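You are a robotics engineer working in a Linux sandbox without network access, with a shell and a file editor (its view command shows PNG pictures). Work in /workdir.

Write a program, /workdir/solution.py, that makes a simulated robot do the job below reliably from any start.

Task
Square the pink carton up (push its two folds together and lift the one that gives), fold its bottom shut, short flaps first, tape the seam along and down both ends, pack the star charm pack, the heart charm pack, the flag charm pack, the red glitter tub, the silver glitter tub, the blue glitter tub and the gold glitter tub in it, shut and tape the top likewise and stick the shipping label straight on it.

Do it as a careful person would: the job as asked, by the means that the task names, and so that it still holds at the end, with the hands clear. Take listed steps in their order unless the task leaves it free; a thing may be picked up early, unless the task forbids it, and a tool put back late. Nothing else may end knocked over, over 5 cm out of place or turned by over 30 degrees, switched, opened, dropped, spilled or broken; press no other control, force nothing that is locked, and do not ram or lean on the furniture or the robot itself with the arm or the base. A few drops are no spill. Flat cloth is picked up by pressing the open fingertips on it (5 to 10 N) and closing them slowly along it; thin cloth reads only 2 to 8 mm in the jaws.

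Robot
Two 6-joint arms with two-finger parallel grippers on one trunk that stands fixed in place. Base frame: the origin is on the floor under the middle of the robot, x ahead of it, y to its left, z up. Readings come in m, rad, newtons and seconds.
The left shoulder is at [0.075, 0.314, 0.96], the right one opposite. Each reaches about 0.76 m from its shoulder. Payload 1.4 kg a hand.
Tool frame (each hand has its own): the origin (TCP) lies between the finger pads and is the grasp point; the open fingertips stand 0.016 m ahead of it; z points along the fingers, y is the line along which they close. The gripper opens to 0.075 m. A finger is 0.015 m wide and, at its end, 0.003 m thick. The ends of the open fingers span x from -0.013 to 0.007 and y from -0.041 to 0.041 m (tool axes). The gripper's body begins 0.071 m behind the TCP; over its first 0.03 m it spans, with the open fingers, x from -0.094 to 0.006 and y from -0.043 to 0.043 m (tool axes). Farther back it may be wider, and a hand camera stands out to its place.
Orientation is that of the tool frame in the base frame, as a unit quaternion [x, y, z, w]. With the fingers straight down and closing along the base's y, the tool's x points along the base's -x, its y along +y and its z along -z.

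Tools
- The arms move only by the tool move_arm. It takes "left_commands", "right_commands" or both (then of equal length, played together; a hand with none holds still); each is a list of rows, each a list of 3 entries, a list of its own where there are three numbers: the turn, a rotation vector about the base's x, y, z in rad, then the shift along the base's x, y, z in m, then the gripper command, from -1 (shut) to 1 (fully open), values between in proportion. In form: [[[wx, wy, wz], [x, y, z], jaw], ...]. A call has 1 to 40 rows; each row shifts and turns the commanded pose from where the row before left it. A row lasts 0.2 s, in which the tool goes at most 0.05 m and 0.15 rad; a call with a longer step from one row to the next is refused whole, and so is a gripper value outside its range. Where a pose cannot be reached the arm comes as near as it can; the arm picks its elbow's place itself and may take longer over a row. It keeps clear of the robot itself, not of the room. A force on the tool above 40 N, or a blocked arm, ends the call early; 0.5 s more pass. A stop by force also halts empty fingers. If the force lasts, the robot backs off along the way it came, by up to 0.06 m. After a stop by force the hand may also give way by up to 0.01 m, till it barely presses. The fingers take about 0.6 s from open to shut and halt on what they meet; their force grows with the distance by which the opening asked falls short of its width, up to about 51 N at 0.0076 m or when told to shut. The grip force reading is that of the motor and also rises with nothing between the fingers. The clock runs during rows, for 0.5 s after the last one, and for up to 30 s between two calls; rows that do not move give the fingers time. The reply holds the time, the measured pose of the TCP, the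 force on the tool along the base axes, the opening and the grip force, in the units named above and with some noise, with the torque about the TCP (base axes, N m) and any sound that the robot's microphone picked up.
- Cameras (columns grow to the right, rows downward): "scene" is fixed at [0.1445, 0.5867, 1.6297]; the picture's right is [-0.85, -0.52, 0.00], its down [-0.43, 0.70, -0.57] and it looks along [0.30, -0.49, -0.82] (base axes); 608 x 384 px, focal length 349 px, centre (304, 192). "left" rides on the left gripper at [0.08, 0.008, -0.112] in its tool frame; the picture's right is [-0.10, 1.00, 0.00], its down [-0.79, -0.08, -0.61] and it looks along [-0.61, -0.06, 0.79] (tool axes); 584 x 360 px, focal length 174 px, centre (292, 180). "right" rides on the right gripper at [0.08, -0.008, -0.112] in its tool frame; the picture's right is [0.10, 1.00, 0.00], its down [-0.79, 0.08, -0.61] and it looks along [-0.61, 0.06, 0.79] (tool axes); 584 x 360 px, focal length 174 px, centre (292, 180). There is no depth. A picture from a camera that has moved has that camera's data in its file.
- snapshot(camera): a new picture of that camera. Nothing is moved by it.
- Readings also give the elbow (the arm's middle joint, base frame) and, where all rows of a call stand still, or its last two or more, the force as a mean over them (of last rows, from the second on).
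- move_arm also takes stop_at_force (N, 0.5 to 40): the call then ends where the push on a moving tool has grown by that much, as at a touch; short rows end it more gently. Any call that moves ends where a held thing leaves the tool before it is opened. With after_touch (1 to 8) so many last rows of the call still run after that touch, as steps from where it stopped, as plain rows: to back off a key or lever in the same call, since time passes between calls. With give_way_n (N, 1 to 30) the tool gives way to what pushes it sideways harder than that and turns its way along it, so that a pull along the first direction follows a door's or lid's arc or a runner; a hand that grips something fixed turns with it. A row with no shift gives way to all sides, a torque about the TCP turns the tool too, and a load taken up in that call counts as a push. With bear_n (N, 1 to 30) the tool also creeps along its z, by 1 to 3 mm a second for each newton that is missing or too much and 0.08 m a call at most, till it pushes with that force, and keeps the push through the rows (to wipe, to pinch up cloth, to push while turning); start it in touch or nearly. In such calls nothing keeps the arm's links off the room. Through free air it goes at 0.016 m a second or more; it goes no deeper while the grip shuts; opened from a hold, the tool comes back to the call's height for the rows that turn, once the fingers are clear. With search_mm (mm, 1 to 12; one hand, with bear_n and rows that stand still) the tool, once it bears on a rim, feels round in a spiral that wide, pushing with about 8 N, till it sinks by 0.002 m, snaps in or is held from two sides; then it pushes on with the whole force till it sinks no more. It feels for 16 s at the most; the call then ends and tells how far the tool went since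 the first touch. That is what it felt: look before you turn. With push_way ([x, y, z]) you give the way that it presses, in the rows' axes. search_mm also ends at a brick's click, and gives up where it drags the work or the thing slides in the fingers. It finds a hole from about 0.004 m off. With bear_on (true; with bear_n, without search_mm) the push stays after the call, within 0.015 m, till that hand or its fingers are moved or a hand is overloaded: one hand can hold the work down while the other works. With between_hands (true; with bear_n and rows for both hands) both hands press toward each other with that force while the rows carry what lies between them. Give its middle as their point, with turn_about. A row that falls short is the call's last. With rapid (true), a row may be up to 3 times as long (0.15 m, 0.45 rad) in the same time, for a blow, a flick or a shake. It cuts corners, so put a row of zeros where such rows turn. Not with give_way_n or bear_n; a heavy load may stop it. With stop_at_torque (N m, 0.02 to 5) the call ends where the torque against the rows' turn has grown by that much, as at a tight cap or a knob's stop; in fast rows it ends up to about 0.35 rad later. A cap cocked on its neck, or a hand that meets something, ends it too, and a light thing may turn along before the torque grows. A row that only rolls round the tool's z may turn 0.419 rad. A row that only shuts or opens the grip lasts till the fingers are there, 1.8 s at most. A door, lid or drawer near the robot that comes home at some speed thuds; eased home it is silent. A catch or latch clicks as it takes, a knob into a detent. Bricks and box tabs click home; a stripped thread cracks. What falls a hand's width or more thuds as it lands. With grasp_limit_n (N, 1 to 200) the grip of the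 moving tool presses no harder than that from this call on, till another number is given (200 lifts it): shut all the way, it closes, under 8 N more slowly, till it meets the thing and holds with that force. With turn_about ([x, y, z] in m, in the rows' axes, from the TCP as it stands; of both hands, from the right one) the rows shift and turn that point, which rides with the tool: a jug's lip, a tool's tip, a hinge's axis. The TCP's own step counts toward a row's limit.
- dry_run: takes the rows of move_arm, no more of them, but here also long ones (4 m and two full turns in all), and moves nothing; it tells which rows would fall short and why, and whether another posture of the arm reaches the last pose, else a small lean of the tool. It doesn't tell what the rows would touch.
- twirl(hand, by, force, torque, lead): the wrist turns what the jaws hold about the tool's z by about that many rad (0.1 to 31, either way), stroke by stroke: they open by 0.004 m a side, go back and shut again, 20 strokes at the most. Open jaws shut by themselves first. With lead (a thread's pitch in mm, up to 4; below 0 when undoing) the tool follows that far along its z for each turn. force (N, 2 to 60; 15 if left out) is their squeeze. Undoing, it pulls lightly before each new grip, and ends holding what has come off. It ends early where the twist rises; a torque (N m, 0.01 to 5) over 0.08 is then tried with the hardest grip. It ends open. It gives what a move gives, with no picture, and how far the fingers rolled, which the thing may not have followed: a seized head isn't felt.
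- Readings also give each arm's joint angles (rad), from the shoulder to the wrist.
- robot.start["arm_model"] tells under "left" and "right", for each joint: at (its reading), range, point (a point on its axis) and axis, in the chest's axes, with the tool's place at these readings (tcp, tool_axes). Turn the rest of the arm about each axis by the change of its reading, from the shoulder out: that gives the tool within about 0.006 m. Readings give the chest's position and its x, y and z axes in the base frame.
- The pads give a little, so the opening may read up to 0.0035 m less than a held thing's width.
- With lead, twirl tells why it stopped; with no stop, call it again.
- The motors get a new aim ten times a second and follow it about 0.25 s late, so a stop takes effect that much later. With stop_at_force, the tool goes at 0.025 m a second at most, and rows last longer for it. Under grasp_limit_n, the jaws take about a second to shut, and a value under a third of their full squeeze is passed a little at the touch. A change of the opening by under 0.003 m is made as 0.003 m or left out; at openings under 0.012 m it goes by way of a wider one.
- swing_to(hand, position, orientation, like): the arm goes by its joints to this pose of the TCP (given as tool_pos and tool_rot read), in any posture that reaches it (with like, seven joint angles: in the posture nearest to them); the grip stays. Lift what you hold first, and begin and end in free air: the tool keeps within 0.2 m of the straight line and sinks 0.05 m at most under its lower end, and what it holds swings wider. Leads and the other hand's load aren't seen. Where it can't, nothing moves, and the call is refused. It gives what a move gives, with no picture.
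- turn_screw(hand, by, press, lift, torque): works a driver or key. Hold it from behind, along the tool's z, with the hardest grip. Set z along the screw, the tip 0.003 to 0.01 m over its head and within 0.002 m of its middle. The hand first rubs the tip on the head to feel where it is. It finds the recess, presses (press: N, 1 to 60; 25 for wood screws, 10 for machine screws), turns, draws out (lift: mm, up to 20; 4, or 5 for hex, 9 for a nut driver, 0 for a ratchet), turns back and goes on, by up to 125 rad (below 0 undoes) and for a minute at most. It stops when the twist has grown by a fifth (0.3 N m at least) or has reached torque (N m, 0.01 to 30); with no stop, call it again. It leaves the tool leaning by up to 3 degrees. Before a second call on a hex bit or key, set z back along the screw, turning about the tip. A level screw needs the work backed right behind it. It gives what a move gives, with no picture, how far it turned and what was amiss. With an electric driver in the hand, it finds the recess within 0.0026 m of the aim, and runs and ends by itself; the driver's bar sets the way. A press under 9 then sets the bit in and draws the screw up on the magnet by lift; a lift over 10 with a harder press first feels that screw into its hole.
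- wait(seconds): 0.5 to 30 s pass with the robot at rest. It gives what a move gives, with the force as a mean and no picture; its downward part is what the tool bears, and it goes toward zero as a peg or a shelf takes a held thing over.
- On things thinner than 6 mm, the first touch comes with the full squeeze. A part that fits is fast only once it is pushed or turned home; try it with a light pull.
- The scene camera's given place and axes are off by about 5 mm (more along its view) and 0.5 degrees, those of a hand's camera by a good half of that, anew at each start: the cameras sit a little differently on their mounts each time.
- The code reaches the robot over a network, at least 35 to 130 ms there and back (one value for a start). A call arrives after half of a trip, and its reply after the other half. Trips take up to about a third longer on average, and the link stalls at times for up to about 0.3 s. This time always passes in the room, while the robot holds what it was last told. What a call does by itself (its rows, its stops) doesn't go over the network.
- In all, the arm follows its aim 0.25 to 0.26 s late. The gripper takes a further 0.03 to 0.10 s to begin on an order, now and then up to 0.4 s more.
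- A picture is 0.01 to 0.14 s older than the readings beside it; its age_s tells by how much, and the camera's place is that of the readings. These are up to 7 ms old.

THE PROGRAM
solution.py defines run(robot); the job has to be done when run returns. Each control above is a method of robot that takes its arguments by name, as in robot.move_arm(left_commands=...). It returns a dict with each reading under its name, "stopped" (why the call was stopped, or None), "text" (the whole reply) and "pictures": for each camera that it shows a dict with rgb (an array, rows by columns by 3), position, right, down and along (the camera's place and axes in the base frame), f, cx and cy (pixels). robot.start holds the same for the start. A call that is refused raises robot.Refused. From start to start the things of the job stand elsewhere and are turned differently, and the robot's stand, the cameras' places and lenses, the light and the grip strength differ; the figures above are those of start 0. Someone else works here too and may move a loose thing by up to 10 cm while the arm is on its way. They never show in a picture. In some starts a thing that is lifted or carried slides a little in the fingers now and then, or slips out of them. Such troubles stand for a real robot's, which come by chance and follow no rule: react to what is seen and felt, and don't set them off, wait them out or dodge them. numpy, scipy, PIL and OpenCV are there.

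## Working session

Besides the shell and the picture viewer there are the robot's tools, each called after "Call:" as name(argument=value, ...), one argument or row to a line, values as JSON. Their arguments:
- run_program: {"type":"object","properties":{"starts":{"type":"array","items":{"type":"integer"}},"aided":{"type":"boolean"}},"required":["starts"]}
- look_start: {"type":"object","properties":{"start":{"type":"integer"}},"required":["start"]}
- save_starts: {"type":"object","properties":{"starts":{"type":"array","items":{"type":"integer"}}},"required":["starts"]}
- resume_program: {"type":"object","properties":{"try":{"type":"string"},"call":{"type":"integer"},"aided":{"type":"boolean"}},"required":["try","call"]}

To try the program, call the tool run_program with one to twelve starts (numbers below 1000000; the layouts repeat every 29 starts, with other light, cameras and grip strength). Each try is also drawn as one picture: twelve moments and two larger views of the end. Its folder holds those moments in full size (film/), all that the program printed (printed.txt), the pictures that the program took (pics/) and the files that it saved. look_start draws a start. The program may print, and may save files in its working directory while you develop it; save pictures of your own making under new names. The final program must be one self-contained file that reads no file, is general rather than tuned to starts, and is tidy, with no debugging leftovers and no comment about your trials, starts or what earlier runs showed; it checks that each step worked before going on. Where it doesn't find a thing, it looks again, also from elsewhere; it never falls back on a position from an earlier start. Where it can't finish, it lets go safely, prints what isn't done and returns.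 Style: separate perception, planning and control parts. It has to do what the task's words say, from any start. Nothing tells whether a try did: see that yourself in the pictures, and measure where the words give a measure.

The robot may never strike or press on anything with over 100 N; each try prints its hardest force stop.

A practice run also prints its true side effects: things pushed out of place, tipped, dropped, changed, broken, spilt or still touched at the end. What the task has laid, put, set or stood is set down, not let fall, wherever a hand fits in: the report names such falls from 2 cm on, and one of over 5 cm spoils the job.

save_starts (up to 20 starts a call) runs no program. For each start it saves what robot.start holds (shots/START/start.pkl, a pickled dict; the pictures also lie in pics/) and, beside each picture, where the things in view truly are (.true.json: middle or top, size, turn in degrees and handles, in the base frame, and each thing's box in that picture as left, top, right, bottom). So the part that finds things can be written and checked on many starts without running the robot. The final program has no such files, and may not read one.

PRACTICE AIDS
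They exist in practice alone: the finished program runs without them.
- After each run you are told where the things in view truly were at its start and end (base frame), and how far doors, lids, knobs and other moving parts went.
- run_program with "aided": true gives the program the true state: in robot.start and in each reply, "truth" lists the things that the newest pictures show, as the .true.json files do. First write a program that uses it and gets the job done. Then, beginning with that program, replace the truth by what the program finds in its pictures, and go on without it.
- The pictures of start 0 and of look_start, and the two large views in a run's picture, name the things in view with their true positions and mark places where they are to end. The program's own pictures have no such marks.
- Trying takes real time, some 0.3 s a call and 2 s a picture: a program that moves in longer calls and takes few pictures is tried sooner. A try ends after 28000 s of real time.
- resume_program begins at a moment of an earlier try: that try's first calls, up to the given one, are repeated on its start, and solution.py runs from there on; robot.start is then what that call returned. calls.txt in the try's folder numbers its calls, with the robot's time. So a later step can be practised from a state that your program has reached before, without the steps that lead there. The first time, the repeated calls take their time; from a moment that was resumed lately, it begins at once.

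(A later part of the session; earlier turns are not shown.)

```bash
cd /workdir; cat prog/h_eyes.py; cat prog/c_sight.py
```

```text
from g_rig import *

# ---------------------------------------------------------------------------------------------------------------------
# Looking: moving the cameras to where they can see, and keeping the scene up to date
# ---------------------------------------------------------------------------------------------------------------------

GOODS_AREA, LABEL_AREA, GUN_AREA = ((0.22, -0.35), (0.8, 0.45)), ((0.45, -0.2), (0.85, 0.35)), ((0.25, -0.85), (0.78, -0.25))


class Eyes:
    def __init__(self, rig, optics):
        self.rig, self.optics, self.scene, self.latest = rig, optics, None, []

    def view(self, camera, hide_loads=True):
        arms = np.vstack([self.rig.spheres(hand, hide_loads) for hand in HANDS if hand != camera])
        return self.optics.view(camera, self.rig.snapshot(camera), self.rig.opening(camera) if camera in HANDS else 0, arms)

    def tour(self, hand, poses, solids):
        views = []
        for T in poses:
            self.rig.travel({hand: T}, solids, OPEN)
            views.append(self.view(hand))
        self.rig.travel({hand: REST[hand]}, solids)
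        return views

    def survey(self):
        """Calibrates the arms on the flat carton and finds everything."""
        self.rig.travel(REST, UNSURVEYED, OPEN)
        views = [self.view("scene")]
        for hand, above in zip(HANDS, (OVER_GOODS, OVER_GUN)):
            views += self.tour(hand, [ARMS[hand].pose(vec(*q)) for q in CALIBRATION[hand]] + above, UNSURVEYED)
        guess = search_carton(views[:1], Carton(vec(0.45, -0.18), -90, 88, standing=False), 0.18, 30)
        carton, agreement = self.optics.calibrate(views, fit_carton(views[:1], guess, 0, 0)[0])
        expect(agreement > 0.7, "the flat carton is not found")
        self.rig.set_biases(self.optics.biases)
        gun, score = find_gun(views, *GUN_AREA)
        expect(score > 0.5, "the tape gun is not found")
        label, score = find_thing(views, LABEL, *LABEL_AREA)
        expect(score > 0.5, "the shipping label is not found")
        goods = find_goods(views, GOODS, *GOODS_AREA, [label.place])
        known = [carton.solid(), *Gun.solids(gun), *feeder(label), *(thing.solid() for thing in goods.values())]
        front, side, clutter = survey_table(views, known)
        self.scene = Scene(carton, goods, gun, label, front, clutter + feeder(label), side)

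    def carton(self, guess, hands=HANDS, lean=6.0, loose=()):
        """Looks at the carton with the fixed camera and from the given hands, which go to where they see it well.

        `loose` names the flaps whose angles are to be measured.
        """
        scene = self.scene
        scene.carton, scene.becoming = guess, (scene.carton, *scene.becoming)[:4]
        self.rig.travel({hand: vantage(hand, guess, scene.solids()) for hand in hands}, scene.solids())
        views = self.latest = [self.view(camera) for camera in ("scene", *hands)]
        doubts = [12 if side in loose else 2 for side in SIDES]
        carton, fit = fit_carton(views, guess, lean, doubts)
        if fit.agreement < 0.75:
            other = fit_carton(views, search_carton(views, guess, 0.12, 30), lean, doubts)
            carton, fit = max((carton, fit), other, key=lambda found: found[1].count)
        for again in (True, False):
            fitted, carton = carton, carton.folded(**{side: flap_angle(views, carton, side, guess.angle(side)) for side in loose})
            if not again or max(abs(np.subtract(carton.flaps, fitted.flaps))) < 9:
                break
            carton, fit = fit_carton(views, carton, lean, 2)
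        expect(fit.agreement > 0.45, "the carton is not seen as it should be")
        scene.carton, scene.becoming = carton, ()
        self.follow_goods()
        return carton

    def carton_anew(self, hands):
        """Finds the carton wherever it has got to, in whichever of its possible shapes."""
        scene = self.scene
        self.rig.travel({hand: REST[hand] for hand in hands}, scene.solids() + [shape.solid() for shape in scene.becoming])
        views = [self.view(camera) for camera in ("scene", *hands)]
        found = [fit_carton(views, guess, 12, [12 if side in shape.loose() else 1 for side in SIDES])
                 for shape in (scene.carton, *scene.becoming) for guess in (shape, search_carton(views, shape, 0.12, 45))]
        best = max(found, key=lambda option: option[1].count * option[1].agreement)[0]
        self.carton(best, hands, lean=8, loose=best.loose())

    def glance(self, *hands):
        """The carton as seen from where the hands are now, or None if it isn't about where it was."""
        self.latest = [self.view(camera) for camera in ("scene", *hands)]
        carton, fit = fit_carton(self.latest, self.scene.carton, 0, 3)
        return carton if fit.agreement > 0.5 else None

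    def follow_goods(self):
        """Notes where goods near the carton now stand if the latest views show them moved; tells whether any were."""
        scene, moved = self.scene, False
        views = [view.without(scene.carton.parts()) for view in self.latest]
        for kind, thing in list(scene.goods.items()):
            taken = [other.place for other in (scene.label, *scene.goods.values()) if other is not thing]
            near = clearance(footprint(thing), scene.working_room()) < 0.11 and not thing.fallen
            if near and find_thing(views, kind, thing.place - 0.02, thing.place + 0.02, taken)[1] < 0.55:
                seen, score = find_thing(views, kind, thing.place - 0.1, thing.place + 0.1, taken)
                if score > 0.72:
                    scene.goods[kind], moved = seen, True
        return moved

    def check_unmoved(self, *hands):
        """Makes sure, before the hands touch the carton, that it and the goods near it still stand where they did."""
        carton = self.glance(*hands)
        expect(carton is not None and np.linalg.norm(carton.place - self.scene.carton.place) < 0.012, "the carton has been moved")
        expect(not self.follow_goods(), "some of the goods have been moved")

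    def goods(self, kinds):
        """Looks for goods whose place is not known: on the table, in the open carton, and lastly for any that have fallen over."""
        def lost():
            return [kind for kind in kinds if kind in scene.missing()]

        scene = self.scene
        for kind in kinds:
            scene.goods.pop(kind, None)
        self.rig.travel(REST, scene.solids())
        views = [self.view("scene")]
        tall = scene.carton.parts() + [solid.corners() for solid in scene.clutter if solid.corners()[:, 2].max() > TABLE + 0.15]
        for hand, poses in (("left", OVER_GOODS), ("right", [vantage("right", scene.carton, scene.solids())])):
            views += self.tour(hand, [T for T in poses if merit(hand, [T], scene.solids(), 0.075) > 0.5], scene.solids())
            taken = [thing.place for thing in (scene.label, *scene.goods.values())]
            scene.goods.update(find_goods([view.without(tall) for view in views], lost(), *GOODS_AREA, taken))
            if not lost():
                return
        if scene.carton.floored and scene.carton.standing:
            scene.packed += tuple(self.inside(lost()))
        for kind in lost():
            scene.goods[kind] = self.fallen(kind, views)

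    def fallen(self, kind, views):
        """A thing that lies on the table in a way in which it isn't recognised, as a hand sees it from above."""
        scene = self.scene
        known = scene.solids("table")[len(STAND):]
        for place, _ in find_lumps(views, vec(scene.front + 0.005, -0.35), vec(scene.front + 0.42, scene.side - 0.005), known)[:3]:
            hand, T = overhead(place, scene.solids())
            low = np.maximum(place - 0.07, (scene.front + 0.005, -1))
            for found in find_lumps(self.tour(hand, [T], scene.solids()), low, place + 0.07, known):
                if np.linalg.norm(found[0] - place) < 0.035:
                    return Thing(kind, *found, fallen=True)
        raise Trouble(f"the {kind.name} is not found")

    def inside(self, kinds):
        """Those of the goods that are seen to stand in the open carton."""
        carton, solids = self.scene.carton, self.scene.solids()
        self.rig.travel({"left": REST["left"], "right": over_carton("right", carton, solids)}, solids, OPEN)
        taken = [Stowage.way(carton, kind)[-1][:2, 3] for kind in self.scene.packed]
        views, span = [self.view("right")], vec(0.07, 0.1)
        return [kind for kind in kinds if find_thing(views, kind, carton.place - span, carton.place + span, taken, TABLE + Stowage.FLOOR)[1] > 0.55]

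    def thing(self, hand, thing):
        """A thing as a hand above it sees it: about where it was, unless it plainly stands farther off; or None."""
        if thing.fallen:
            return thing
        views, taken = [self.view(hand)], [other.place for other in self.scene.goods.values() if other.kind != thing.kind]
        seen, score = find_thing(views, thing.kind, thing.place - 0.02, thing.place + 0.02, taken)
        if score < 0.75 and (moved := find_thing(views, thing.kind, thing.place - 0.11, thing.place + 0.11, taken))[1] > 0.8:
            seen, score = moved
        turn = wrap(seen.yaw - thing.yaw, thing.kind.symmetry) if thing.kind.symmetry else 0.0
        return replace(seen, yaw=thing.yaw + turn) if score > 0.52 else None

    def gun(self, guess=None):
        """Looks for the gun: first under the right hand if it is thought to lie there, then all over its side of the table."""
        scene = self.scene
        gun = None if guess is None else gun_near(self.view("right"), guess)
        if gun is None:
            gun, score = find_gun(self.tour("right", OVER_GUN, scene.solids()), *GUN_AREA)
            expect(score > 0.5, "the tape gun is not found")
        scene.gun = gun

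    def label(self):
        """Looks closely at the label on its feeder, and farther round if it isn't there."""
        scene = self.scene
        target = vec(*scene.label.place, TABLE + LABEL.height)
        options = [eye(target, 0.23, pointing(yaw, pitch)) for pitch in (30, 40, 50) for yaw in (-15, -30)]
        self.rig.travel({"left": max(options, key=lambda T: merit("left", [T], scene.solids(), 0.075))}, scene.solids(), OPEN)
        label, score = find_thing([self.view("left")], LABEL, scene.label.place - 0.02, scene.label.place + 0.02)
        if score < 0.5:
            label, score = find_thing([self.view("scene"), *self.tour("left", OVER_GOODS, scene.solids())], LABEL, *LABEL_AREA)
        expect(score > 0.5, "the shipping label is not found")
        scene.label = label

    def label_on_feeder(self):
        """Tells whether the left hand, which is above the dark feeder, still sees white on it."""
        view, label = self.view("left"), self.scene.label
        rgb, seen = view.lookup(apply(upright(label.place, wrap(label.yaw, 180)), grid((0, -0.022), (0.04, 0.024), LABEL.height, 0.004)))
        return seen.any() and (rgb[seen].min(1) > 0.7 * view.table_grey()).mean() > 0.5

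    def label_on(self, carton):
        """The label on the carton's top as the latest views of the carton show it, or None."""
        place = Sticker.place(carton)[:3, 3]
        label, score = find_thing(self.latest, LABEL, place[:2] - 0.02, place[:2] + 0.02, base=place[2] - LABEL.height)
        return label if score > 0.5 else None
from b_things import *

# ---------------------------------------------------------------------------------------------------------------------
# Perception: pictures, and fitting the outlines of models to them
# ---------------------------------------------------------------------------------------------------------------------

BALL = np.array([unit(p) for p in itertools.product((-1, 0, 1), repeat=3) if any(p)])


def sample(image, pixels):
    flat = np.asarray(pixels, np.float32).reshape(-1, 2).clip(-1e4, 1e4)
    padded = np.resize(flat, (-(-len(flat) // 1024) * 1024, 2)).reshape(-1, 1024, 2)
    values = cv2.remap(image, padded[..., 0], padded[..., 1], cv2.INTER_LINEAR, borderMode=cv2.BORDER_REPLICATE)
    return values.reshape((-1,) + image.shape[2:])[:len(flat)].reshape(np.shape(pixels)[:-1] + image.shape[2:])


def balanced(rgb):
    """The picture with its colour cast taken out, judged by the grey table and walls."""
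    few = rgb[::3, ::3].reshape(-1, 3)
    log = np.log(few + 4)
    red, blue = log[:, 0] - log[:, 1], log[:, 2] - log[:, 1]
    grey = (few[:, 1] > 50) & (few.max(1) < 250) & (abs(red) < 0.13) & (abs(blue) < 0.2)
    cast = vec(np.median(red[grey]), 0, np.median(blue[grey])) if grey.sum() > 300 else np.zeros(3)
    return (rgb * np.exp(-cast)).astype(np.float32)


def grid(low, high, height, step):
    """Level points in rows along x and columns along y."""
    x, y = np.meshgrid(*(np.arange(a, b, step) for a, b in zip(low, high)), indexing="ij")
    return np.dstack([x, y, np.full_like(x, height)])


def camera_pose(picture):
    return frame(picture["position"], axes(picture["along"], x=picture["right"]))


class View:
    """A picture, the pose of the camera that took it, and which of its pixels the robot itself hides."""

    # Ranges of log(red / green) and log(blue / green), and a mix of the channels that steps across the colour's edge.
    COLOURS = {"pink": ((0.15, 0.85), (-0.06, 0.35), (1.0, -1.8, 0.8)),
               "orange": ((0.3, 1.5), (-4.0, -0.55), (0.7, 0.3, -1.0)),
               "blue": ((-4.0, -0.25), (0.3, 3.0), (-1.0, 0.0, 1.0))}

    def __init__(self, camera, picture):
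        self.camera, self.given = camera, camera_pose(picture)
        self.pose = self.given
        self.rgb = cv2.GaussianBlur(balanced(np.asarray(picture["rgb"], np.float32)), (0, 0), 0.6)
        self.f, self.centre = picture["f"], vec(picture["cx"] - 0.5, picture["cy"] - 0.5)
        self.clear = np.zeros(self.rgb.shape[:2], np.float32)
        self.clear[2:-2, 2:-2] = 1
        self.layers = {}

    def pixels(self, local):
        return local[..., :2] / np.maximum(local[..., 2:], 2e-3) * self.f + self.centre

    def project(self, points):
        return self.pixels(apply(inv(self.pose), points))

    def silhouette(self, parts):
        """The mask of convex parts, given in the camera's frame."""
        mask = np.zeros(self.rgb.shape[:2], np.uint8)
        for part in parts:
            if part[:, 2].max() > 0.01:
                hull = cv2.convexHull((self.pixels(part).clip(-2e4, 2e4) * 16).astype(np.int32))
                cv2.fillConvexPoly(mask, hull, 1, shift=4)
        return mask

    def hide(self, parts, T=np.eye(4), margin=6):
        mask = self.silhouette([apply(inv(self.pose) @ T, part) for part in parts])
        self.clear[cv2.dilate(mask, np.ones((2 * margin + 1,) * 2, np.uint8)) > 0] = 0

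    def hide_balls(self, spheres):
        self.hide([ball[:3] + ball[3] * BALL for ball in spheres if apply(inv(self.pose), ball[:3])[2] > ball[3]], margin=1)

    def without(self, parts):
        """A copy in which some convex parts hide what lies behind them."""
        other = copy.copy(self)
        other.clear = self.clear.copy()
        other.hide(parts, margin=2)
        return other

    def above_row(self, row):
        """A copy in which all that lies above a row is in sight."""
        other = copy.copy(self)
        other.clear = np.zeros_like(self.clear)
        other.clear[2:row, 2:-2] = 1
        return other

    def lookup(self, points):
        """The colours at points of the room, and which of the points are in sight."""
        pixels = self.project(points)
        return sample(self.rgb, pixels), sample(self.clear, pixels) > 0.99

    def table_grey(self):
        rgb, seen = self.lookup(grid((0.3, -0.7), (0.75, 0.4), TABLE, 0.01))
        grey = seen & (rgb.min(2) > 0.85 * rgb.max(2)) & (rgb.min(2) > 60)
        return np.median(rgb[grey]) if grey.sum() > 20 else 160.0

    def edges(self):
        if "edges" not in self.layers:
            green = np.log(self.rgb[..., 1] + 20)
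            slope = np.hypot(cv2.Sobel(green, -1, 1, 0), cv2.Sobel(green, -1, 0, 1)) / 8
            self.layers["edges"] = cv2.GaussianBlur(np.float32(ramp(slope, 0.015, 0.1)), (0, 0), 1.0)
        return self.layers["edges"]

    def layer(self, colour):
        """Where a colour is, and a measure of it that changes linearly across an edge."""
        if colour == "black":
            light = self.rgb.mean(2)
            return np.float32(light < 0.45 * np.percentile(light[::4, ::4], 80)), -light
        if colour == "lit pink":
            mask, amount = self.layer("pink")
            red = self.rgb[..., 0]
            return mask * (red > 0.78 * cv2.dilate(red * mask, np.ones((9, 9), np.uint8))), red + 0.5 * amount
        if colour == "deep blue":
            mask, amount = self.layer("blue")
            return mask * (amount > 0.5 * cv2.dilate(amount, np.ones((15, 15), np.uint8))), self.rgb[..., 2].copy()
        if colour not in self.layers:
            (red_low, red_high), (blue_low, blue_high), mix = self.COLOURS[colour]
            log = np.log(self.rgb + 4)
            red, blue = log[..., 0] - log[..., 1], log[..., 2] - log[..., 1]
            mask = (red > red_low) & (red < red_high) & (blue > blue_low) & (blue < blue_high) & (self.rgb.max(2) > 28)
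            self.layers[colour] = mask.astype(np.float32), self.rgb @ np.float32(mix)
        return self.layers[colour]


def ramp(value, low, high):
    return np.clip((value - low) / (high - low), 0, 1)


class Plan:
    """What several views show at one height, seen from straight above, and how much of each colour is where."""

    def __init__(self, views, low, high, height, step):
        self.points, self.step = grid(low, high, height, step), step
        total, weights = np.full(self.points.shape, 1e-6), np.full(self.points.shape[:2], 1e-6)
        for view in views:
            rgb, seen = view.lookup(self.points)
            ray = view.pose[:3, 3] - self.points
            weight = seen * (ray[..., 2].clip(0) / (ray * ray).sum(2)) ** 3
            total += rgb * (weight / view.table_grey())[..., None]
            weights += weight
        self.seen, self.rgb = weights > 0.002, np.float32(total / weights[..., None])
        log = np.log(self.rgb + 0.03)
        red, blue, light = log[..., 0] - log[..., 1], log[..., 2] - log[..., 1], self.rgb.mean(2)
        around = cv2.medianBlur(np.uint8(100 * light.clip(0.75, 1.2)), 2 * round(0.05 / step) + 1) / 100
        light, tint = light / around, np.hypot(red, blue)
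        slopes = [cv2.Sobel(cv2.GaussianBlur(np.log(self.rgb + 0.15), (0, 0), 0.001 / step), -1, *way) / (8 * step)
                  for way in ((1, 0), (0, 1))]
        self.layers = {
            "edge": ramp(np.linalg.norm(np.dstack(slopes), axis=2), 20, 120),
            "teal": ramp(red, -0.1, -0.3) * ramp(abs(blue), 0.35, 0.2) * ramp(light, 0.3, 0.5),
            "red": ramp(red, 0.25, 0.6) * ramp(abs(blue), 0.6, 0.35) * ramp(self.rgb[..., 0], 0.4, 0.6),
            "blue": ramp(blue, 0.1, 0.3) * ramp(red, -0.05, -0.2) * ramp(self.rgb[..., 2], 0.25, 0.4),
            "yellow": ramp(blue, -0.15, -0.45) * ramp(red, 0.4, 0.28) * ramp(light, 0.6, 0.85),
            "orange": ramp(blue, -0.3, -0.6) * ramp(red, 0.25, 0.4),
            "cream": ramp(blue, -0.03, -0.09) * ramp(tint, 0.45, 0.3) * ramp(light, 0.95, 1.15),
            "white": ramp(tint, 0.3, 0.15) * ramp(light, 1.0, 1.25),
            "pale": ramp(light, 0.9, 1.2),
            "charcoal": ramp(light, 0.9, 0.6) * ramp(light, 0.1, 0.22) * ramp(red, 0.7, 0.4),
            "wood": ramp(red - blue, 0.25, 0.45) * ramp(blue, -0.1, -0.2),
            "odd": np.maximum(ramp(abs(light - 0.83), 0.3, 0.4), ramp(tint, 0.14, 0.22)),
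            "table": ramp(tint, 0.22, 0.14) * ramp(red - blue, 0.09, 0.04) * ramp(light, 0.45, 0.6)}

    def layer(self, name):
        values = 1 - self.layers[name[4:]] if name.startswith("not ") else self.layers[name]
        return np.float32(values * self.seen)

    def match(self, zones, shape, yaws, taken=()):
        """The place and yaw at which rings of given colours fit best, and the score, from 0 to 1.

        A zone is (inner size, outer size, colour); shape(u, v) is the size of the ring that a point lies on.
        """
        span = np.arange(-round(0.065 / self.step), round(0.065 / self.step) + 1) * self.step
        x, y = np.meshgrid(span, span, indexing="ij")
        free = np.ones(self.seen.shape, bool)
        for place in taken:
            free &= np.linalg.norm(self.points[..., :2] - place, axis=2) > 0.033
        scores = []
        for yaw in yaws:
            size, score = shape(x * cos(yaw) + y * sin(yaw), y * cos(yaw) - x * sin(yaw)), free * 1.0
            for inner, outer, colour in zones:
                ring = np.float32(ramp(size, inner - self.step / 2, inner + self.step / 2) *
                                  ramp(size, outer + self.step / 2, outer - self.step / 2))
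                share = cv2.filter2D(self.layer(colour), -1, ring / ring.sum(), borderType=cv2.BORDER_CONSTANT)
                score = score * share.clip(0) ** (1 / len(zones))
            scores.append(score)
        k, row, column = np.unravel_index(np.argmax(scores), np.shape(scores))
        return self.points[row, column, :2], yaws[k], scores[k][row, column]


def outline(view, parts, spacing=6.0):
    """Points on the joint outline of convex parts in the camera's frame: the two corners that each lies between,
    its share of the way from the first to the second, and the outward normal in the picture."""
    corners = np.vstack(parts)
    pixels, ends, shares, normals, first = view.pixels(corners), [], [], [], 0
    for part in parts:
        if part[:, 2].min() > 0.01:
            hull = first + cv2.convexHull(np.float32(pixels[first:first + len(part)]), returnPoints=False).ravel()
            for a, b in zip(hull, np.roll(hull, -1)):
                along = pixels[b] - pixels[a]
                length = np.hypot(*along)
                count = min(int(length / spacing + 0.6), 60)
                ends += [(a, b)] * count
                shares += [(k + 0.5) / count for k in range(count)]
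                normals += [(along[1] / length, -along[0] / length)] * count if count else []
        first += len(part)
    if not ends:
        return np.zeros((0, 2), int), np.zeros((0, 1)), np.zeros((0, 2))
    ends, shares, normals = np.array(ends), np.array(shares)[:, None], np.array(normals)
    at, covered = view.pixels(between(corners, ends, shares)), view.silhouette(parts).astype(np.float32)
    keep = (sample(view.clear, at) > 0.99) & (sample(covered, at + 1.5 * normals) + sample(covered, at + 4 * normals) < 0.6)
    return ends[keep], shares[keep], normals[keep]


def between(corners, ends, shares):
    return corners[..., ends[:, 0], :] * (1 - shares) + corners[..., ends[:, 1], :] * shares


def find_edges(view, colour, pixels, normals, reach):
    """Offsets along the normals to where the colour ends, and which of them were found."""
    mask, amount = view.layer(colour)
    steps = np.arange(-reach - 3, reach + 3.01, 0.5)
    lines = pixels[:, None] + steps[None, :, None] * normals[:, None]
    inside, level, clear = sample(mask, lines) > 0.5, sample(amount, lines), sample(view.clear, lines) > 0.99
    slope = level[:, 5:-7] - level[:, 7:-5]
    fits = inside[:, :-12] & inside[:, 3:-9] & ~inside[:, 12:] & clear[:, :-12] & clear[:, 12:] & (slope > 2.0)
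    fits &= (slope >= level[:, 4:-8] - level[:, 6:-6]) & (slope >= level[:, 6:-6] - level[:, 8:-4])
    score = np.where(fits, np.sqrt(abs(slope)) * np.exp(-0.5 * (steps[6:-6] / (0.7 * reach)) ** 2), 0)
    best, rows = score.argmax(1), np.arange(len(pixels))
    before, at, after = (level[rows, best + 5 + k] - level[rows, best + 7 + k] for k in (-1, 0, 1))
    fine = 0.5 * (before - after) / np.minimum(before - 2 * at + after, -1e-6)
    return steps[6:-6][best] + 0.5 * np.clip(fine, -1, 1), score[rows, best] > 0


@dataclass
class Fit:
    values: np.ndarray
    covariance: np.ndarray
    agreement: float
    count: int


def fit_outline(model, start, covariance, views, reaches, wobble=(0.001, 0.002)):
    """Fits the values of a model to the outlines in several views, with a Gaussian prior.

    model(values) gives the convex parts by colour and the pose of each view's camera. Each camera may also be off by
    `wobble` (m, rad) on its own. `agreement` is the share of the visible outline that lies on an edge of its colour.
    """
    prior = np.linalg.inv(covariance)
    own_prior = np.diag(np.repeat(wobble, 3) ** -2.0)
    values, own = np.array(start, float), np.zeros((len(views), 6))
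    for reach in reaches:
        tried = [model(values + step) for step in np.vstack([np.zeros(len(values)), 1e-5 * np.eye(len(values))])]
        hessian, gradient, systems, seen, met = prior.copy(), prior @ (start - values), [], 0, 0
        stacked = {colour: np.array([np.vstack(parts[colour]) for parts, _ in tried]) for colour in tried[0][0]}
        for index, view in enumerate(views):
            cameras = np.array([poses[index] for _, poses in tried]) @ twist(own[index])
            rows, errors = [np.zeros((0, len(values) + 6))], [np.zeros(0)]
            for colour, parts in tried[0][0].items():
                ends, shares, normals = outline(view, [apply(inv(cameras[0]), part) for part in parts])
                if len(ends):
                    points = between((stacked[colour] - cameras[:, None, :3, 3]) @ cameras[:, :3, :3], ends, shares)
                    p = points[0]
                    offsets, found = find_edges(view, colour, view.pixels(p), normals, reach)
                    pull = np.column_stack([normals, -(normals * p[:, :2]).sum(1) / p[:, 2]]) * view.f / p[:, 2:]
                    slopes = ((points[1:] - p) * pull).sum(2).T / 1e-5
                    rows.append(np.hstack([slopes, -pull, np.cross(pull, p)])[found])
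                    errors.append(offsets[found])
                    seen, met = seen + len(ends), met + (found & (abs(offsets) < 1.6)).sum()
            J, error = np.vstack(rows), np.concatenate(errors)
            weight = 1 / (1 + (error / (0.3 * reach)) ** 2) / (0.6 + 0.15 * reach) ** 2
            H, g = J.T @ (J * weight[:, None]), J.T @ (weight * error)
            solved = np.linalg.solve(H[-6:, -6:] + own_prior, np.column_stack([H[-6:, :-6], g[-6:] - own_prior @ own[index]]))
            hessian += H[:-6, :-6] - H[:-6, -6:] @ solved[:, :-1]
            gradient += g[:-6] - H[:-6, -6:] @ solved[:, -1]
            systems.append(solved)
        step = np.linalg.solve(hessian, gradient)
        values = values + step
        own += np.array([solved[:, -1] - solved[:, :-1] @ step for solved in systems])
    return Fit(values, np.linalg.inv(hessian), met / max(seen, 1), int(met))
```

```bash
cd /workdir; cat prog/d_finders.py; cat prog/i_carry.py
```

```text
from c_sight import *
from scipy.linalg import block_diag
from scipy.ndimage import maximum_filter1d

# ---------------------------------------------------------------------------------------------------------------------
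# Perception: calibrating the arms on the flat carton, and finding the things of the job
# ---------------------------------------------------------------------------------------------------------------------


def spread(*deviations):
    return np.diag(np.hstack(deviations) ** 2)


class Optics:
    """Knows where the cameras truly are, and turns pictures into views."""

    # The readings are close to the truth in the middle of the work space; most of their error is in the wrist.
    MIDDLE = vec(0.05, 0.62, 1.52, 0.98, 1.53, 0.2)
    OFFSETS, OFFSET_SPREAD = vec(0, 0.009, 0.006, 0, 0, 0), vec(0.01, 0.007, 0.009, 0.045, 0.03, 0.045)

    def __init__(self, pictures, tools):
        self.given = {hand: inv(tools[hand]) @ camera_pose(pictures[hand]) for hand in HANDS}
        self.biases = {hand: self.bias(hand, np.r_[self.OFFSETS, np.zeros(9)]) for hand in HANDS}
        self.scene = np.eye(4)

    def bias(self, hand, values):
        arm = Arm(hand)
        error = arm.pose(self.MIDDLE + values[:6] + arm.sag(self.MIDDLE))[:3, 3] - arm.pose(self.MIDDLE)[:3, 3]
        return Bias(arm, self.given[hand] @ twist(values[9:]), values[:6], values[6:9] - error)

    def view(self, camera, picture, opening, arms):
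        """`arms` are spheres round those parts of the robot that may be in the way."""
        view = View(camera, picture)
        self.place(view)
        view.hide_balls(arms)
        if camera in HANDS:
            view.hide(hand_parts(opening), view.pose @ inv(self.biases[camera].mount))
        return view

    def place(self, view):
        if view.camera in HANDS:
            bias = self.biases[view.camera]
            view.pose = bias.true(view.given @ inv(self.given[view.camera])) @ bias.mount
        else:
            view.pose = view.given @ self.scene

    def fit_mount(self, hand, views):
        """The camera's place on the tool, from the outline of the open fingers."""
        bare = [view.above_row(205) for view in views if view.camera == hand]
        fingers = {"black": finger_parts(0.075)}
        return fit_outline(lambda x: (fingers, [self.given[hand] @ twist(x)] * len(bare)), np.zeros(6),
                           spread([0.003] * 3, [0.004] * 3), bare, (14, 7, 3, 2), (1e-5, 1e-5))

    def calibrate(self, views, carton):
        """Fits the errors of both arms and all cameras to many views of the flat carton."""
        start = [*carton.place, np.radians(carton.yaw), *np.zeros(6)]
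        priors = [spread(0.02, 0.02, 0.05, 0.005, 0.005, 0.008, [0.009] * 3)]
        for hand in HANDS:
            mount = self.fit_mount(hand, views)
            start += [*self.OFFSETS, 0, 0, 0, *mount.values]
            priors += [spread(self.OFFSET_SPREAD, [0.0025] * 3), mount.covariance + spread([0.001] * 3, [0.005] * 3)]
        joints = {}
        for view in views:
            if view.camera in HANDS:
                arm = self.biases[view.camera].arm
                q = arm.solve(view.given @ inv(self.given[view.camera]))[0]
                joints[view] = q + arm.sag(q)

        def model(x):
            self.biases = {hand: self.bias(hand, values) for hand, values in zip(HANDS, x[9:].reshape(2, 15))}
            self.scene, poses = twist(x[3:9]), []
            for view in views:
                bias = self.biases.get(view.camera)
                poses.append(shifted(bias.arm.pose(joints[view] + bias.offsets), bias.shift) @ bias.mount if bias
                             else view.given @ self.scene)
            return {"lit pink": replace(carton, place=x[:2], yaw=np.degrees(x[2])).upper_face()}, poses

        fit = fit_outline(model, np.array(start), block_diag(*priors), views, (30, 30, 20, 12, 7, 4, 3, 3))
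        for view, pose in zip(views, model(fit.values)[1]):
            view.pose = pose
        return replace(carton, place=fit.values[:2], yaw=np.degrees(fit.values[2])), fit.agreement


def find_thing(views, kind, low, high, taken=(), base=TABLE):
    """The best match for a kind of thing within an area, and its score."""
    def yaws(first, last, step):
        return np.arange(first, last, step) if kind.symmetry else [0.0]

    height, margin = base + kind.height, kind.half + 0.015
    plan = Plan(views, np.subtract(low, margin), np.add(high, margin), height, 0.002)
    place, yaw, _ = plan.match(kind.zones, kind.shape, yaws(-kind.symmetry / 2, kind.symmetry / 2, 9), taken)
    plan = Plan(views, place - margin - 0.025, place + margin + 0.025, height, 0.001)
    place, yaw, score = plan.match(kind.zones, kind.shape, yaws(yaw - 9, yaw + 10, 1.5), taken)
    return Thing(kind, place, yaw), score


def find_goods(views, kinds, low, high, taken):
    """Those of the goods that are found in an area; the silver tub comes last, as the other tubs' rims resemble it."""
    found = {}
    for kind in sorted(kinds, key=lambda kind: "silver" in kind.name):
        thing, score = find_thing(views, kind, low, high, taken + [other.place for other in found.values()])
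        if score > 0.62:
            found[kind] = thing
    return found


def find_lumps(views, low, high, solids):
    """The places and yaws at which something of the goods' size is seen in an area besides the solids, the stoutest first."""
    plan = Plan([view.without([solid.corners() for solid in solids]) for view in views], low, high, TABLE + 0.022, 0.002)
    odd = cv2.morphologyEx(np.uint8(plan.layer("odd").T > 0.5), cv2.MORPH_CLOSE, np.ones((4, 4)))
    odd = cv2.morphologyEx(odd, cv2.MORPH_OPEN, cv2.getStructuringElement(cv2.MORPH_ELLIPSE, (11, 11)))
    boxes = map(cv2.minAreaRect, cv2.findContours(odd, cv2.RETR_EXTERNAL, cv2.CHAIN_APPROX_SIMPLE)[0])
    return [(low + plan.step * vec(*middle), yaw) for middle, size, yaw in sorted(boxes, key=lambda box: -min(box[1]))
            if plan.step * min(size) < 0.07 and plan.step * max(size) < 0.11]


def search_carton(views, guess, span, turn):
    """The place and yaw, roughly, at which the carton's shape covers the most pink and the least else."""
    masks = []
    for view in views:
        pink = view.layer("pink")[0] * view.clear
        masks.append(cv2.resize(2 * pink - view.clear, None, fx=0.25, fy=0.25, interpolation=cv2.INTER_AREA) / (pink.sum() + 500))
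    best = -np.inf, guess
    for yaw in guess.yaw + np.arange(-turn, turn + 1, 7.5):
        corners = np.vstack(replace(guess, yaw=yaw).parts())
        for shift in grid((-span, -span), (span + 0.001, span + 0.001), 0.0, 0.02).reshape(-1, 3):
            score = 0
            for view, mask in zip(views, masks):
                hull = cv2.convexHull((view.project(corners + shift).clip(-2e4, 2e4) * 4).astype(np.int32))
                score += mask[cv2.fillConvexPoly(np.zeros(mask.shape, np.uint8), hull, 1, shift=4) > 0].sum()
            if score > best[0]:
                best = score, replace(guess, place=guess.place + shift[:2], yaw=yaw)
    return best[1]


def fit_carton(views, guess, lean=6.0, flaps=15.0):
    """The carton that fits the pink outline best; lean and flaps tell how far those may be from the guess."""
    def carton(x):
        return replace(guess, place=x[:2], yaw=np.degrees(x[2]), lean=np.degrees(x[3]), flaps=tuple(np.degrees(x[4:])))

    start = np.r_[guess.place, np.radians([guess.yaw, guess.lean, *guess.flaps])]
    prior = spread(0.02, 0.02, np.radians([8, lean, *np.broadcast_to(flaps, 4)]) + 1e-4)
    poses = [view.pose for view in views]
    fit = fit_outline(lambda x: ({"pink": carton(x).parts()}, poses), start, prior, views, (20, 14, 9, 6, 4, 3), (0.0015, 0.004))
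    return carton(fit.values), fit


def flap_angle(views, carton, side, expected):
    """The angle at which the edges of a flap, whose cut faces stand out pale, lie best on edges in the pictures.

    The views may differ by a few degrees; of two angles that fit about as well, the one nearer the expected is taken.
    """
    half, angles = (LONG if side in HANDS else SHORT) / 2 - SLOT, np.arange(-45, 96, 1.5)
    edges = [(x, 0, FLAP) for x in np.linspace(0.004 - half, half - 0.004, 30)]
    edges += [(x, BOARD / 2, z) for x in (-half, half) for z in np.linspace(0.025, FLAP - 0.004, 8)]
    points, score = np.array([apply(carton.flap(side, angle), edges) for angle in angles]), -8 * ramp(abs(angles - 2 - expected), 0, 25)
    for view in views:
        pixels = view.project(points)
        match = ((sample(view.edges(), pixels) - 0.4) * (sample(view.clear, pixels) > 0.99)).sum(1)
        score = score + maximum_filter1d(match, 5) + 0.3 * match
    return angles[score.argmax()] - 2


def tape_cover(views, carton):
    """The share of the seam, and that of the upper part of the near wall, that is seen to be under tape."""
    seam = [(x, y, BOARD / 2) for x in np.linspace(-0.1, 0.1, 21) for y in (-0.004, 0.004)]
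    tail = [(-LONG / 2 - BOARD, 0, -z) for z in np.linspace(0.008, 0.032, 7)]
    shares = []
    for points, normal in ((seam, Z), (tail, -X)):
        facing = [view for view in views if (apply(inv(carton.frame()), view.pose[:3, 3]) - points[0]) @ normal > 0.03]
        taped = [sample(view.layer("orange")[0], view.project(apply(carton.frame(), points))) > 0.5 for view in facing]
        shares.append(np.any(taped, 0).mean() if facing else 1.0)
    return shares


def fit_gun(views, guess):
    """The pose of the gun on the table, from the outlines of its roll and handle."""
    prior, poses = spread(0.012, 0.012, 1e-4, 1e-4, 1e-4, 0.12), [view.pose for view in views]
    return guess @ twist(fit_outline(lambda x: (Gun.parts(guess @ twist(x)), poses), np.zeros(6), prior, views, (14, 9, 6, 4, 3)).values)


def gun_near(view, guess):
    """The pose of the gun if a view shows it about where it is thought to lie, else None."""
    G = fit_gun([view], fit_gun([view], guess))
    coloured = np.maximum(view.layer("orange")[0], view.layer("blue")[0])
    masks = [view.silhouette([apply(inv(view.pose) @ G, part)]) * view.clear for part in (Gun.ROLL, Gun.HANDLE)]
    return G if all((mask * coloured).sum() > share * mask.sum() > 50 for mask, share in zip(masks, (0.4, 0.78))) else None


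def gun_in_hand(view, guess):
    """The pose of the gun in the fingers, between which it may have slid and turned, from its roll's core; or None."""
    def pose(x):
        return guess @ frame(Gun.GRIP) @ twist(x) @ frame(-Gun.GRIP)

    fit = fit_outline(lambda x: ({"deep blue": [apply(pose(x), Gun.CORE)]}, [view.pose]), np.zeros(6),
                      spread(0.008, 0.002, 0.003, 1e-3, 0.04, 1e-3), [view], (40, 30, 20, 14, 9, 6, 4, 3))
    return pose(fit.values) if fit.agreement > 0.5 else None


def find_gun(views, low, high):
    """The pose of the gun lying anywhere in an area, and the score of the match."""
    roll, score = find_thing(views, ROLL, low, high)
    plan = Plan(views, roll.place - 0.22, roll.place + 0.22, Gun.HEIGHT + 0.01, 0.003)
    handle = np.array([(x, Gun.GRIP[1], 0) for x in np.linspace(-0.14, -0.04, 12)])
    poses = [upright(roll.place, yaw, Gun.HEIGHT) @ frame(-Gun.HUB) for yaw in range(-180, 180, 2)]
    pixels = (np.array([apply(G, handle)[:, :2] for G in poses]) - plan.points[0, 0, :2]) / plan.step
    blue = sample(cv2.GaussianBlur(plan.layer("blue"), (0, 0), 2), pixels[..., ::-1]).mean(1)
    return fit_gun(views, poses[blue.argmax()]), min(score, 2 * blue.max())


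TABLE_AREA = (0.17, -0.95), (0.9, 0.6)


def survey_table(views, known):
    """The x of the table's front edge, the y of its left one, and boxes round what stands on it besides the known solids."""
    plan = Plan(views, *TABLE_AREA, TABLE, 0.004)
    wood = plan.layer("wood")[:, 70:-70].mean(1)
    front = plan.points[np.flatnonzero(wood[:80] > 0.5 * wood.max()).max(), 0, 0] + plan.step
    strip = np.log(plan.rgb[abs(plan.points[:, 0, 0] - front - 0.18) < 0.15] + 0.03)
    step = np.linalg.norm(np.median(strip[:, 2:] - strip[:, :-2], 0), axis=1)
    side = plan.points[0, 1 + (step * (plan.points[0, 1:-1, 1] > 0.25)).argmax(), 1]
    cover = np.minimum(plan.layer("not table"), Plan(views, *TABLE_AREA, TABLE + 0.05, plan.step).layer("not table"))
    taken = (cv2.blur(cover, (3, 3)) > 0.4) & (abs(plan.points[..., 0] - front - 0.225) < 0.205) & (plan.points[..., 1] < side)
    for solid in known:
        taken &= solid.distance(plan.points) > 0.012 + min(0.06, 1.1 * (solid.corners()[:, 2].max() - TABLE))
    taken = cv2.morphologyEx(np.uint8(taken), cv2.MORPH_CLOSE, np.ones((3, 3)))
    count, labels = cv2.connectedComponents(cv2.morphologyEx(taken, cv2.MORPH_OPEN, np.ones((5, 5))))
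    solids = []
    for blob in (plan.points[labels == label] for label in range(1, count)):
        low, size = blob.min(0), np.ptp(blob, axis=0)
        if size[1] > 0.3 and low[0] > front + 0.3:
            solids.append(Solid(frame(low, rot(Y, 18)), (0, 0, 0), (0.1, size[1], 0.31)))
        elif len(blob) > 80:
            solids.append(Solid(frame(low), (0, 0, 0), size + (0.075 if low[1] > 0 else 0.1) * Z))
    return front, side, solids
from h_eyes import *

# ---------------------------------------------------------------------------------------------------------------------
# Control: taking things up and setting them down
# ---------------------------------------------------------------------------------------------------------------------


class Worker:
    """What all the skills share: the arms, the cameras and what is known of the table."""

    def __init__(self, rig, eyes):
        self.rig, self.eyes = rig, eyes

    @property
    def scene(self):
        return self.eyes.scene

    def go(self, goals, jaw=None):
        self.rig.travel(goals, self.scene.solids(), jaw)
        self.rig.correct(*goals)

    def descend(self, hand, T):
        """Lowers a hand to a pose, or till it is felt to bear on something; returns how far above the pose it has stayed."""
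        rig = self.rig
        rig.track({hand: blend(T, hover(T), 0.35)}, speed=0.15)
        free = rig.support(hand)
        rig.move({hand: shifted(T, 0.005 * Z)}, speed=0.06)
        if rig.support(hand) > free + 12:
            return rig.pose(hand)[2, 3] - T[2, 3]
        rig.correct(hand)
        rig.move({hand: T}, speed=0.04)
        return 0.0

    def grip(self, hand, jaw, low, high, what):
        self.rig.move({hand: jaw}, hold=3)
        expect(low < self.rig.opening(hand) < high, f"the {hand} hand missed {what}")

    def let_go(self, hand, jaw, away):
        self.rig.hands[hand].carry()
        self.rig.relax(hand)
        self.rig.move({hand: jaw}, hold=2)
        self.rig.move({hand: away}, speed=0.15)

    def back_off(self, keep):
        """Draws both hands back from their work; fingers that grip something open first, but for those that are to keep it."""
        rig = self.rig
        rig.slacken()
        for hand in HANDS:
            if hand not in keep and rig.grips(hand):
                rig.move({hand: jaw_for(rig.opening(hand) + 0.02)}, hold=2)
        top = TABLE + 0.1 if self.scene is None else self.scene.carton.solid().corners()[:, 2].max() + 0.04
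        rig.move({hand: retreat(hand, rig.aim(hand), top) for hand in HANDS}, speed=0.08)


class Porter(Worker):
    """Carries the goods about. `burden` is the hand, the thing as it stood and the grasp, while one is held."""

    burden = None

    def take(self, hand, kind, choose):
        """Lifts a thing in the grasp that choose(thing) gives; returns the thing as it stood, and the grasp."""
        for _ in range(4):
            thing = self.scene.goods[kind]
            T, value = choose(thing)
            expect(value > BRUSHING, f"the {kind.name} can't be reached")
            self.go({hand: hover(T)}, jaw_for(opening_for(thing)))
            seen = self.eyes.thing(hand, thing)
            if seen is None:
                self.eyes.goods([kind])
                expect(kind in self.scene.goods, f"the {kind.name} is no longer on the table")
                continue
            self.scene.goods[kind] = seen
            if np.linalg.norm(seen.place - thing.place) < 0.015 and abs(seen.yaw - thing.yaw) < 12:
                break
        else:
            raise Trouble(f"the {kind.name} is not where it was seen")
        T = upright(seen.place, seen.yaw) @ inv(upright(thing.place, thing.yaw)) @ T
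        if self.descend(hand, T) > 0.006:
            self.scene.clutter += fingertips(T, opening_for(seen))
            raise Trouble(f"something is in the way of the fingers at the {kind.name}")
        del self.scene.goods[kind]
        for width in seen.widths():
            self.rig.move({hand: jaw_for(width - 0.0055)}, hold=3)
            if self.rig.grips(hand):
                break
        expect(self.rig.grips(hand) and self.rig.opening(hand) < width + 0.006, f"the {hand} hand missed the {kind.name}")
        self.rig.hands[hand].carry([(0, 0, 0.002, 1.3 * kind.half)], 0.3)
        self.burden = hand, seen, T
        self.rig.move({hand: blend(T, hover(T), 0.7)}, speed=0.15)
        return seen, T

    def unload(self):
        """Makes sure that the thing is still in the fingers as these are about to let it go."""
        hand, thing, _ = self.burden
        expect(self.rig.grips(hand), f"the {thing.kind.name} has slipped out")
        self.rig.hands[hand].carry()
        self.burden = None

    def set_down(self, hand, thing, T):
        self.go({hand: blend(T, hover(T), 0.7)})
        expect(self.descend(hand, T) < 0.011, f"something is in the way of the {thing.kind.name}")
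        self.unload()
        self.scene.goods[thing.kind] = thing
        self.let_go(hand, jaw_for(opening_for(thing)), hover(T))
        seen = self.eyes.thing(hand, thing)
        if seen is None:
            self.eyes.goods([thing.kind])
        else:
            self.scene.goods[thing.kind] = seen

    def take_stock(self):
        """The hands that still hold a thing. One that has slipped out over the open carton has dropped into it."""
        if self.burden and not self.rig.grips(self.burden[0]):
            (hand, thing, _), carton = self.burden, self.scene.carton
            self.rig.hands[hand].carry()
            self.burden = None
            if carton.floored and (abs(apply(inv(carton.frame()), self.rig.pose(hand)[:3, 3])[:2]) < vec(LONG, SHORT) / 2).all():
                self.scene.packed += (thing.kind,)
        return [self.burden[0]] if self.burden else []

    def reach_for(self, kind, keep_out, nested):
        """The hand that can take a thing, once any other goods that hinder it are out of the way; else None."""
        scene, thing = self.scene, self.scene.goods[kind]
        for without in ([kind], GOODS)[:2 - nested]:
            options = {hand: best_grasp(hand, thing, scene.solids("table", *without)) for hand in HANDS}
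            hand = "left" if options["left"][1] > 0.35 else max(HANDS, key=lambda name: options[name][1])
            if options[hand][1] > (BRUSHING if without is GOODS else 0):
                break
        else:
            return None
        if without is GOODS:
            needed = swept(hand, [options[hand][0]], opening_for(thing))
            for other in list(scene.goods.values()):
                if other.kind != kind and clearance(footprint(other), needed) < 0:
                    self.shift(other.kind, other.place, keep_out + needed, nested=True)
        return hand if best_grasp(hand, thing, scene.solids("table", kind))[1] > BRUSHING else None

    def shift(self, kind, wanted, keep_out, fits=lambda thing: 1.0, nested=False):
        """Sets a thing down on the table as near as can be to the place wanted; tells whether any place fitted."""
        scene, hand = self.scene, self.reach_for(kind, keep_out, nested)
        thing, solids = scene.goods[kind], scene.solids("table", kind)
        places = free_places(thing, scene, wanted, keep_out)
        if hand is None or best_release(hand, thing, best_grasp(hand, thing, solids)[0], places, solids, fits)[0] is None:
            return False
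        self.go({OTHER[hand]: REST[OTHER[hand]]})
        thing, T = self.take(hand, kind, lambda thing: best_grasp(hand, thing, scene.solids("table", kind)))
        there, release = best_release(hand, thing, T, places, solids, fits)
        self.set_down(hand, *((thing, T) if there is None else (there, release)))
        return True

    def put_by(self, kind, keep_out):
        """Sets a thing down behind the handover, where it is easily got at later."""
        return self.shift(kind, self.scene.handover() + [0.13, 0.05], keep_out, partial(access, scene=self.scene))

    def clear(self, keep_out, *but):
        """Moves the goods out of the given solids, the leftmost first, as far as that can be done."""
        for _ in range(2 * len(GOODS)):
            inside = [thing for thing in self.scene.goods.values() if thing.kind not in but and clearance(footprint(thing), keep_out) < 0]
            if not any(self.put_by(thing.kind, keep_out) for thing in sorted(inside, key=lambda thing: -thing.place[1])):
                break

    def hand_over(self, kind, keep_out, fits):
        """Clears the handover and sets a thing down there, in two goes if one grasp won't do."""
        spot = self.scene.handover()
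        self.clear(keep_out + [Solid(upright(spot, 0), (-0.1, -0.08, 0), (0.065, 0.07, 0.1))], kind)
        if not self.shift(kind, spot, keep_out, fits) and self.shift(kind, spot, keep_out):
            self.shift(kind, spot, keep_out, fits)

    def make_room(self, keep_out):
        """Moves the goods out of the way, and also those that the standing carton would cut off."""
        scene = self.scene
        if scene.missing():
            self.eyes.goods(scene.missing())
        self.clear(keep_out)
        for kind in GOODS:
            thing = scene.goods[kind]
            if (access(thing, scene) < 0.1 or clearance(footprint(thing), keep_out) < 0) and not self.put_by(kind, keep_out):
                self.hand_over(kind, keep_out, partial(access, scene=scene))
        expect(min(clearance(footprint(thing), keep_out) for thing in scene.goods.values()) > -0.015, "the goods stay in the way")


class Gunner(Worker):
    """Handles the tape gun with the right hand.

    `held` is the tool's pose in the gun's frame; `berth` is where the gun is kept between its uses, `home` where it first was.
    """

    held = berth = home = None

    @staticmethod
    def lies_at(G, place, distance, angle):
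        return np.less(gap(G, place), (distance, np.radians(angle))).all()

    def way_to(self, *poses):
        return max((15, 28, 0, 42, 51), key=lambda pitch: min(gun_merit(G, pitch, self.scene) for G in poses))

    def take(self, way):
        scene, grip = self.scene, gun_grip(way)
        for _ in range(4):
            before = scene.gun
            self.go({"right": hover(before @ grip)}, jaw_for(0.06))
            self.eyes.gun(before)
            if gap(scene.gun, before)[0] < 0.015:
                break
        else:
            raise Trouble("the tape gun is not where it was seen")
        seen = scene.gun
        if gap(self.rig.aim("right"), hover(seen @ grip))[0] > 0.03:
            self.go({"right": hover(seen @ grip)}, jaw_for(0.06))
        expect(self.descend("right", seen @ grip) < 0.009, "something is in the way of the fingers at the tape gun")
        self.grip("right", SHUT, Gun.WIDTH - 0.006, Gun.WIDTH + 0.005, "the tape gun")
        self.hold(shifted(grip, (inv(seen) @ self.rig.pose("right") - grip)[:3, 3] * [1, 0, 1]))
        scene.gun, self.home = None, seen if self.home is None else self.home
        if self.berth is None or not self.lies_at(seen, self.berth, 0.03, 20):
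            self.berth = seen
        self.rig.move({"right": shifted(seen @ grip, 0.04 * Z)}, speed=0.1)

    def hold(self, held, share=1.0):
        self.held = held
        self.rig.hands["right"].carry(Gun.spheres(inv(held)), share * Gun.WEIGHT, *apply(inv(held), [Gun.BALANCE, Gun.ROLLER]))

    def take_for_taping(self, keep_out):
        """Takes the gun up the other way round, after turning it on the table if it doesn't lie handily for that."""
        scene = self.scene
        if gun_merit(scene.gun, "taping", scene) < 0.3:
            berth = gun_berth(scene, self.way_to(scene.gun), True, keep_out)
            expect(berth is not None, "there is no room to turn the tape gun")
            self.carry_to(berth)
        self.take("taping")

    def holds(self):
        return self.rig.opening("right") > Gun.WIDTH - 0.006

    def take_stock(self):
        """The hands that still hold the gun."""
        if self.held is not None and not self.holds():
            self.rig.hands["right"].carry()
            self.held = None
        return [] if self.held is None else ["right"]

    def gauge(self):
        """Sees with the hand's own camera just how the gun sits in the fingers."""
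        expect(self.holds(), "the tape gun has slipped out")
        view = self.eyes.view("right")
        T = view.pose @ inv(self.rig.hands["right"].bias.mount)
        G = gun_in_hand(view, T @ inv(self.held))
        expect(G is not None, "the tape gun has turned in the fingers")
        self.hold(inv(G) @ T)

    def put(self, G):
        T = G @ self.held
        self.go({"right": first_in_reach("right", shifted(T, 0.04 * Z), shifted(backed(T, 0.02), 0.015 * Z))})
        self.rig.track({"right": shifted(T, 0.012 * Z)}, speed=0.08)
        self.hold(self.held, 0.4)
        self.rig.move({"right": T}, speed=0.03, hold=1)
        self.hold(self.held, 0.0)
        self.rig.relax("right")
        self.rig.move({"right": T})
        self.held, self.scene.gun, self.berth = None, G, G
        self.let_go("right", jaw_for(0.06), first_in_reach("right", hover(T), shifted(backed(T, 0.045), 0.02 * Z), backed(T, 0.05)))
        self.eyes.gun(G)

    def carry_to(self, G):
        self.take(self.way_to(self.scene.gun, G))
        self.put(G)

    def put_back(self):
        for _ in range(3):
            if self.lies_at(self.scene.gun, self.home, 0.02, 12):
                return
            self.carry_to(self.home)
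        raise Trouble("the tape gun is not back in its place")

    def make_room(self, keep_out):
        """Lays the gun out of the way; if it can be done, so that it is ready for taping."""
        scene = self.scene
        if clearance(Gun.spheres(scene.gun), keep_out) < 0:
            way = self.way_to(scene.gun)
            berth = gun_berth(scene, way, True, keep_out)
            berth = gun_berth(scene, way, False, keep_out) if berth is None else berth
            expect(berth is not None, "there is no room for the tape gun")
            self.carry_to(berth)
```

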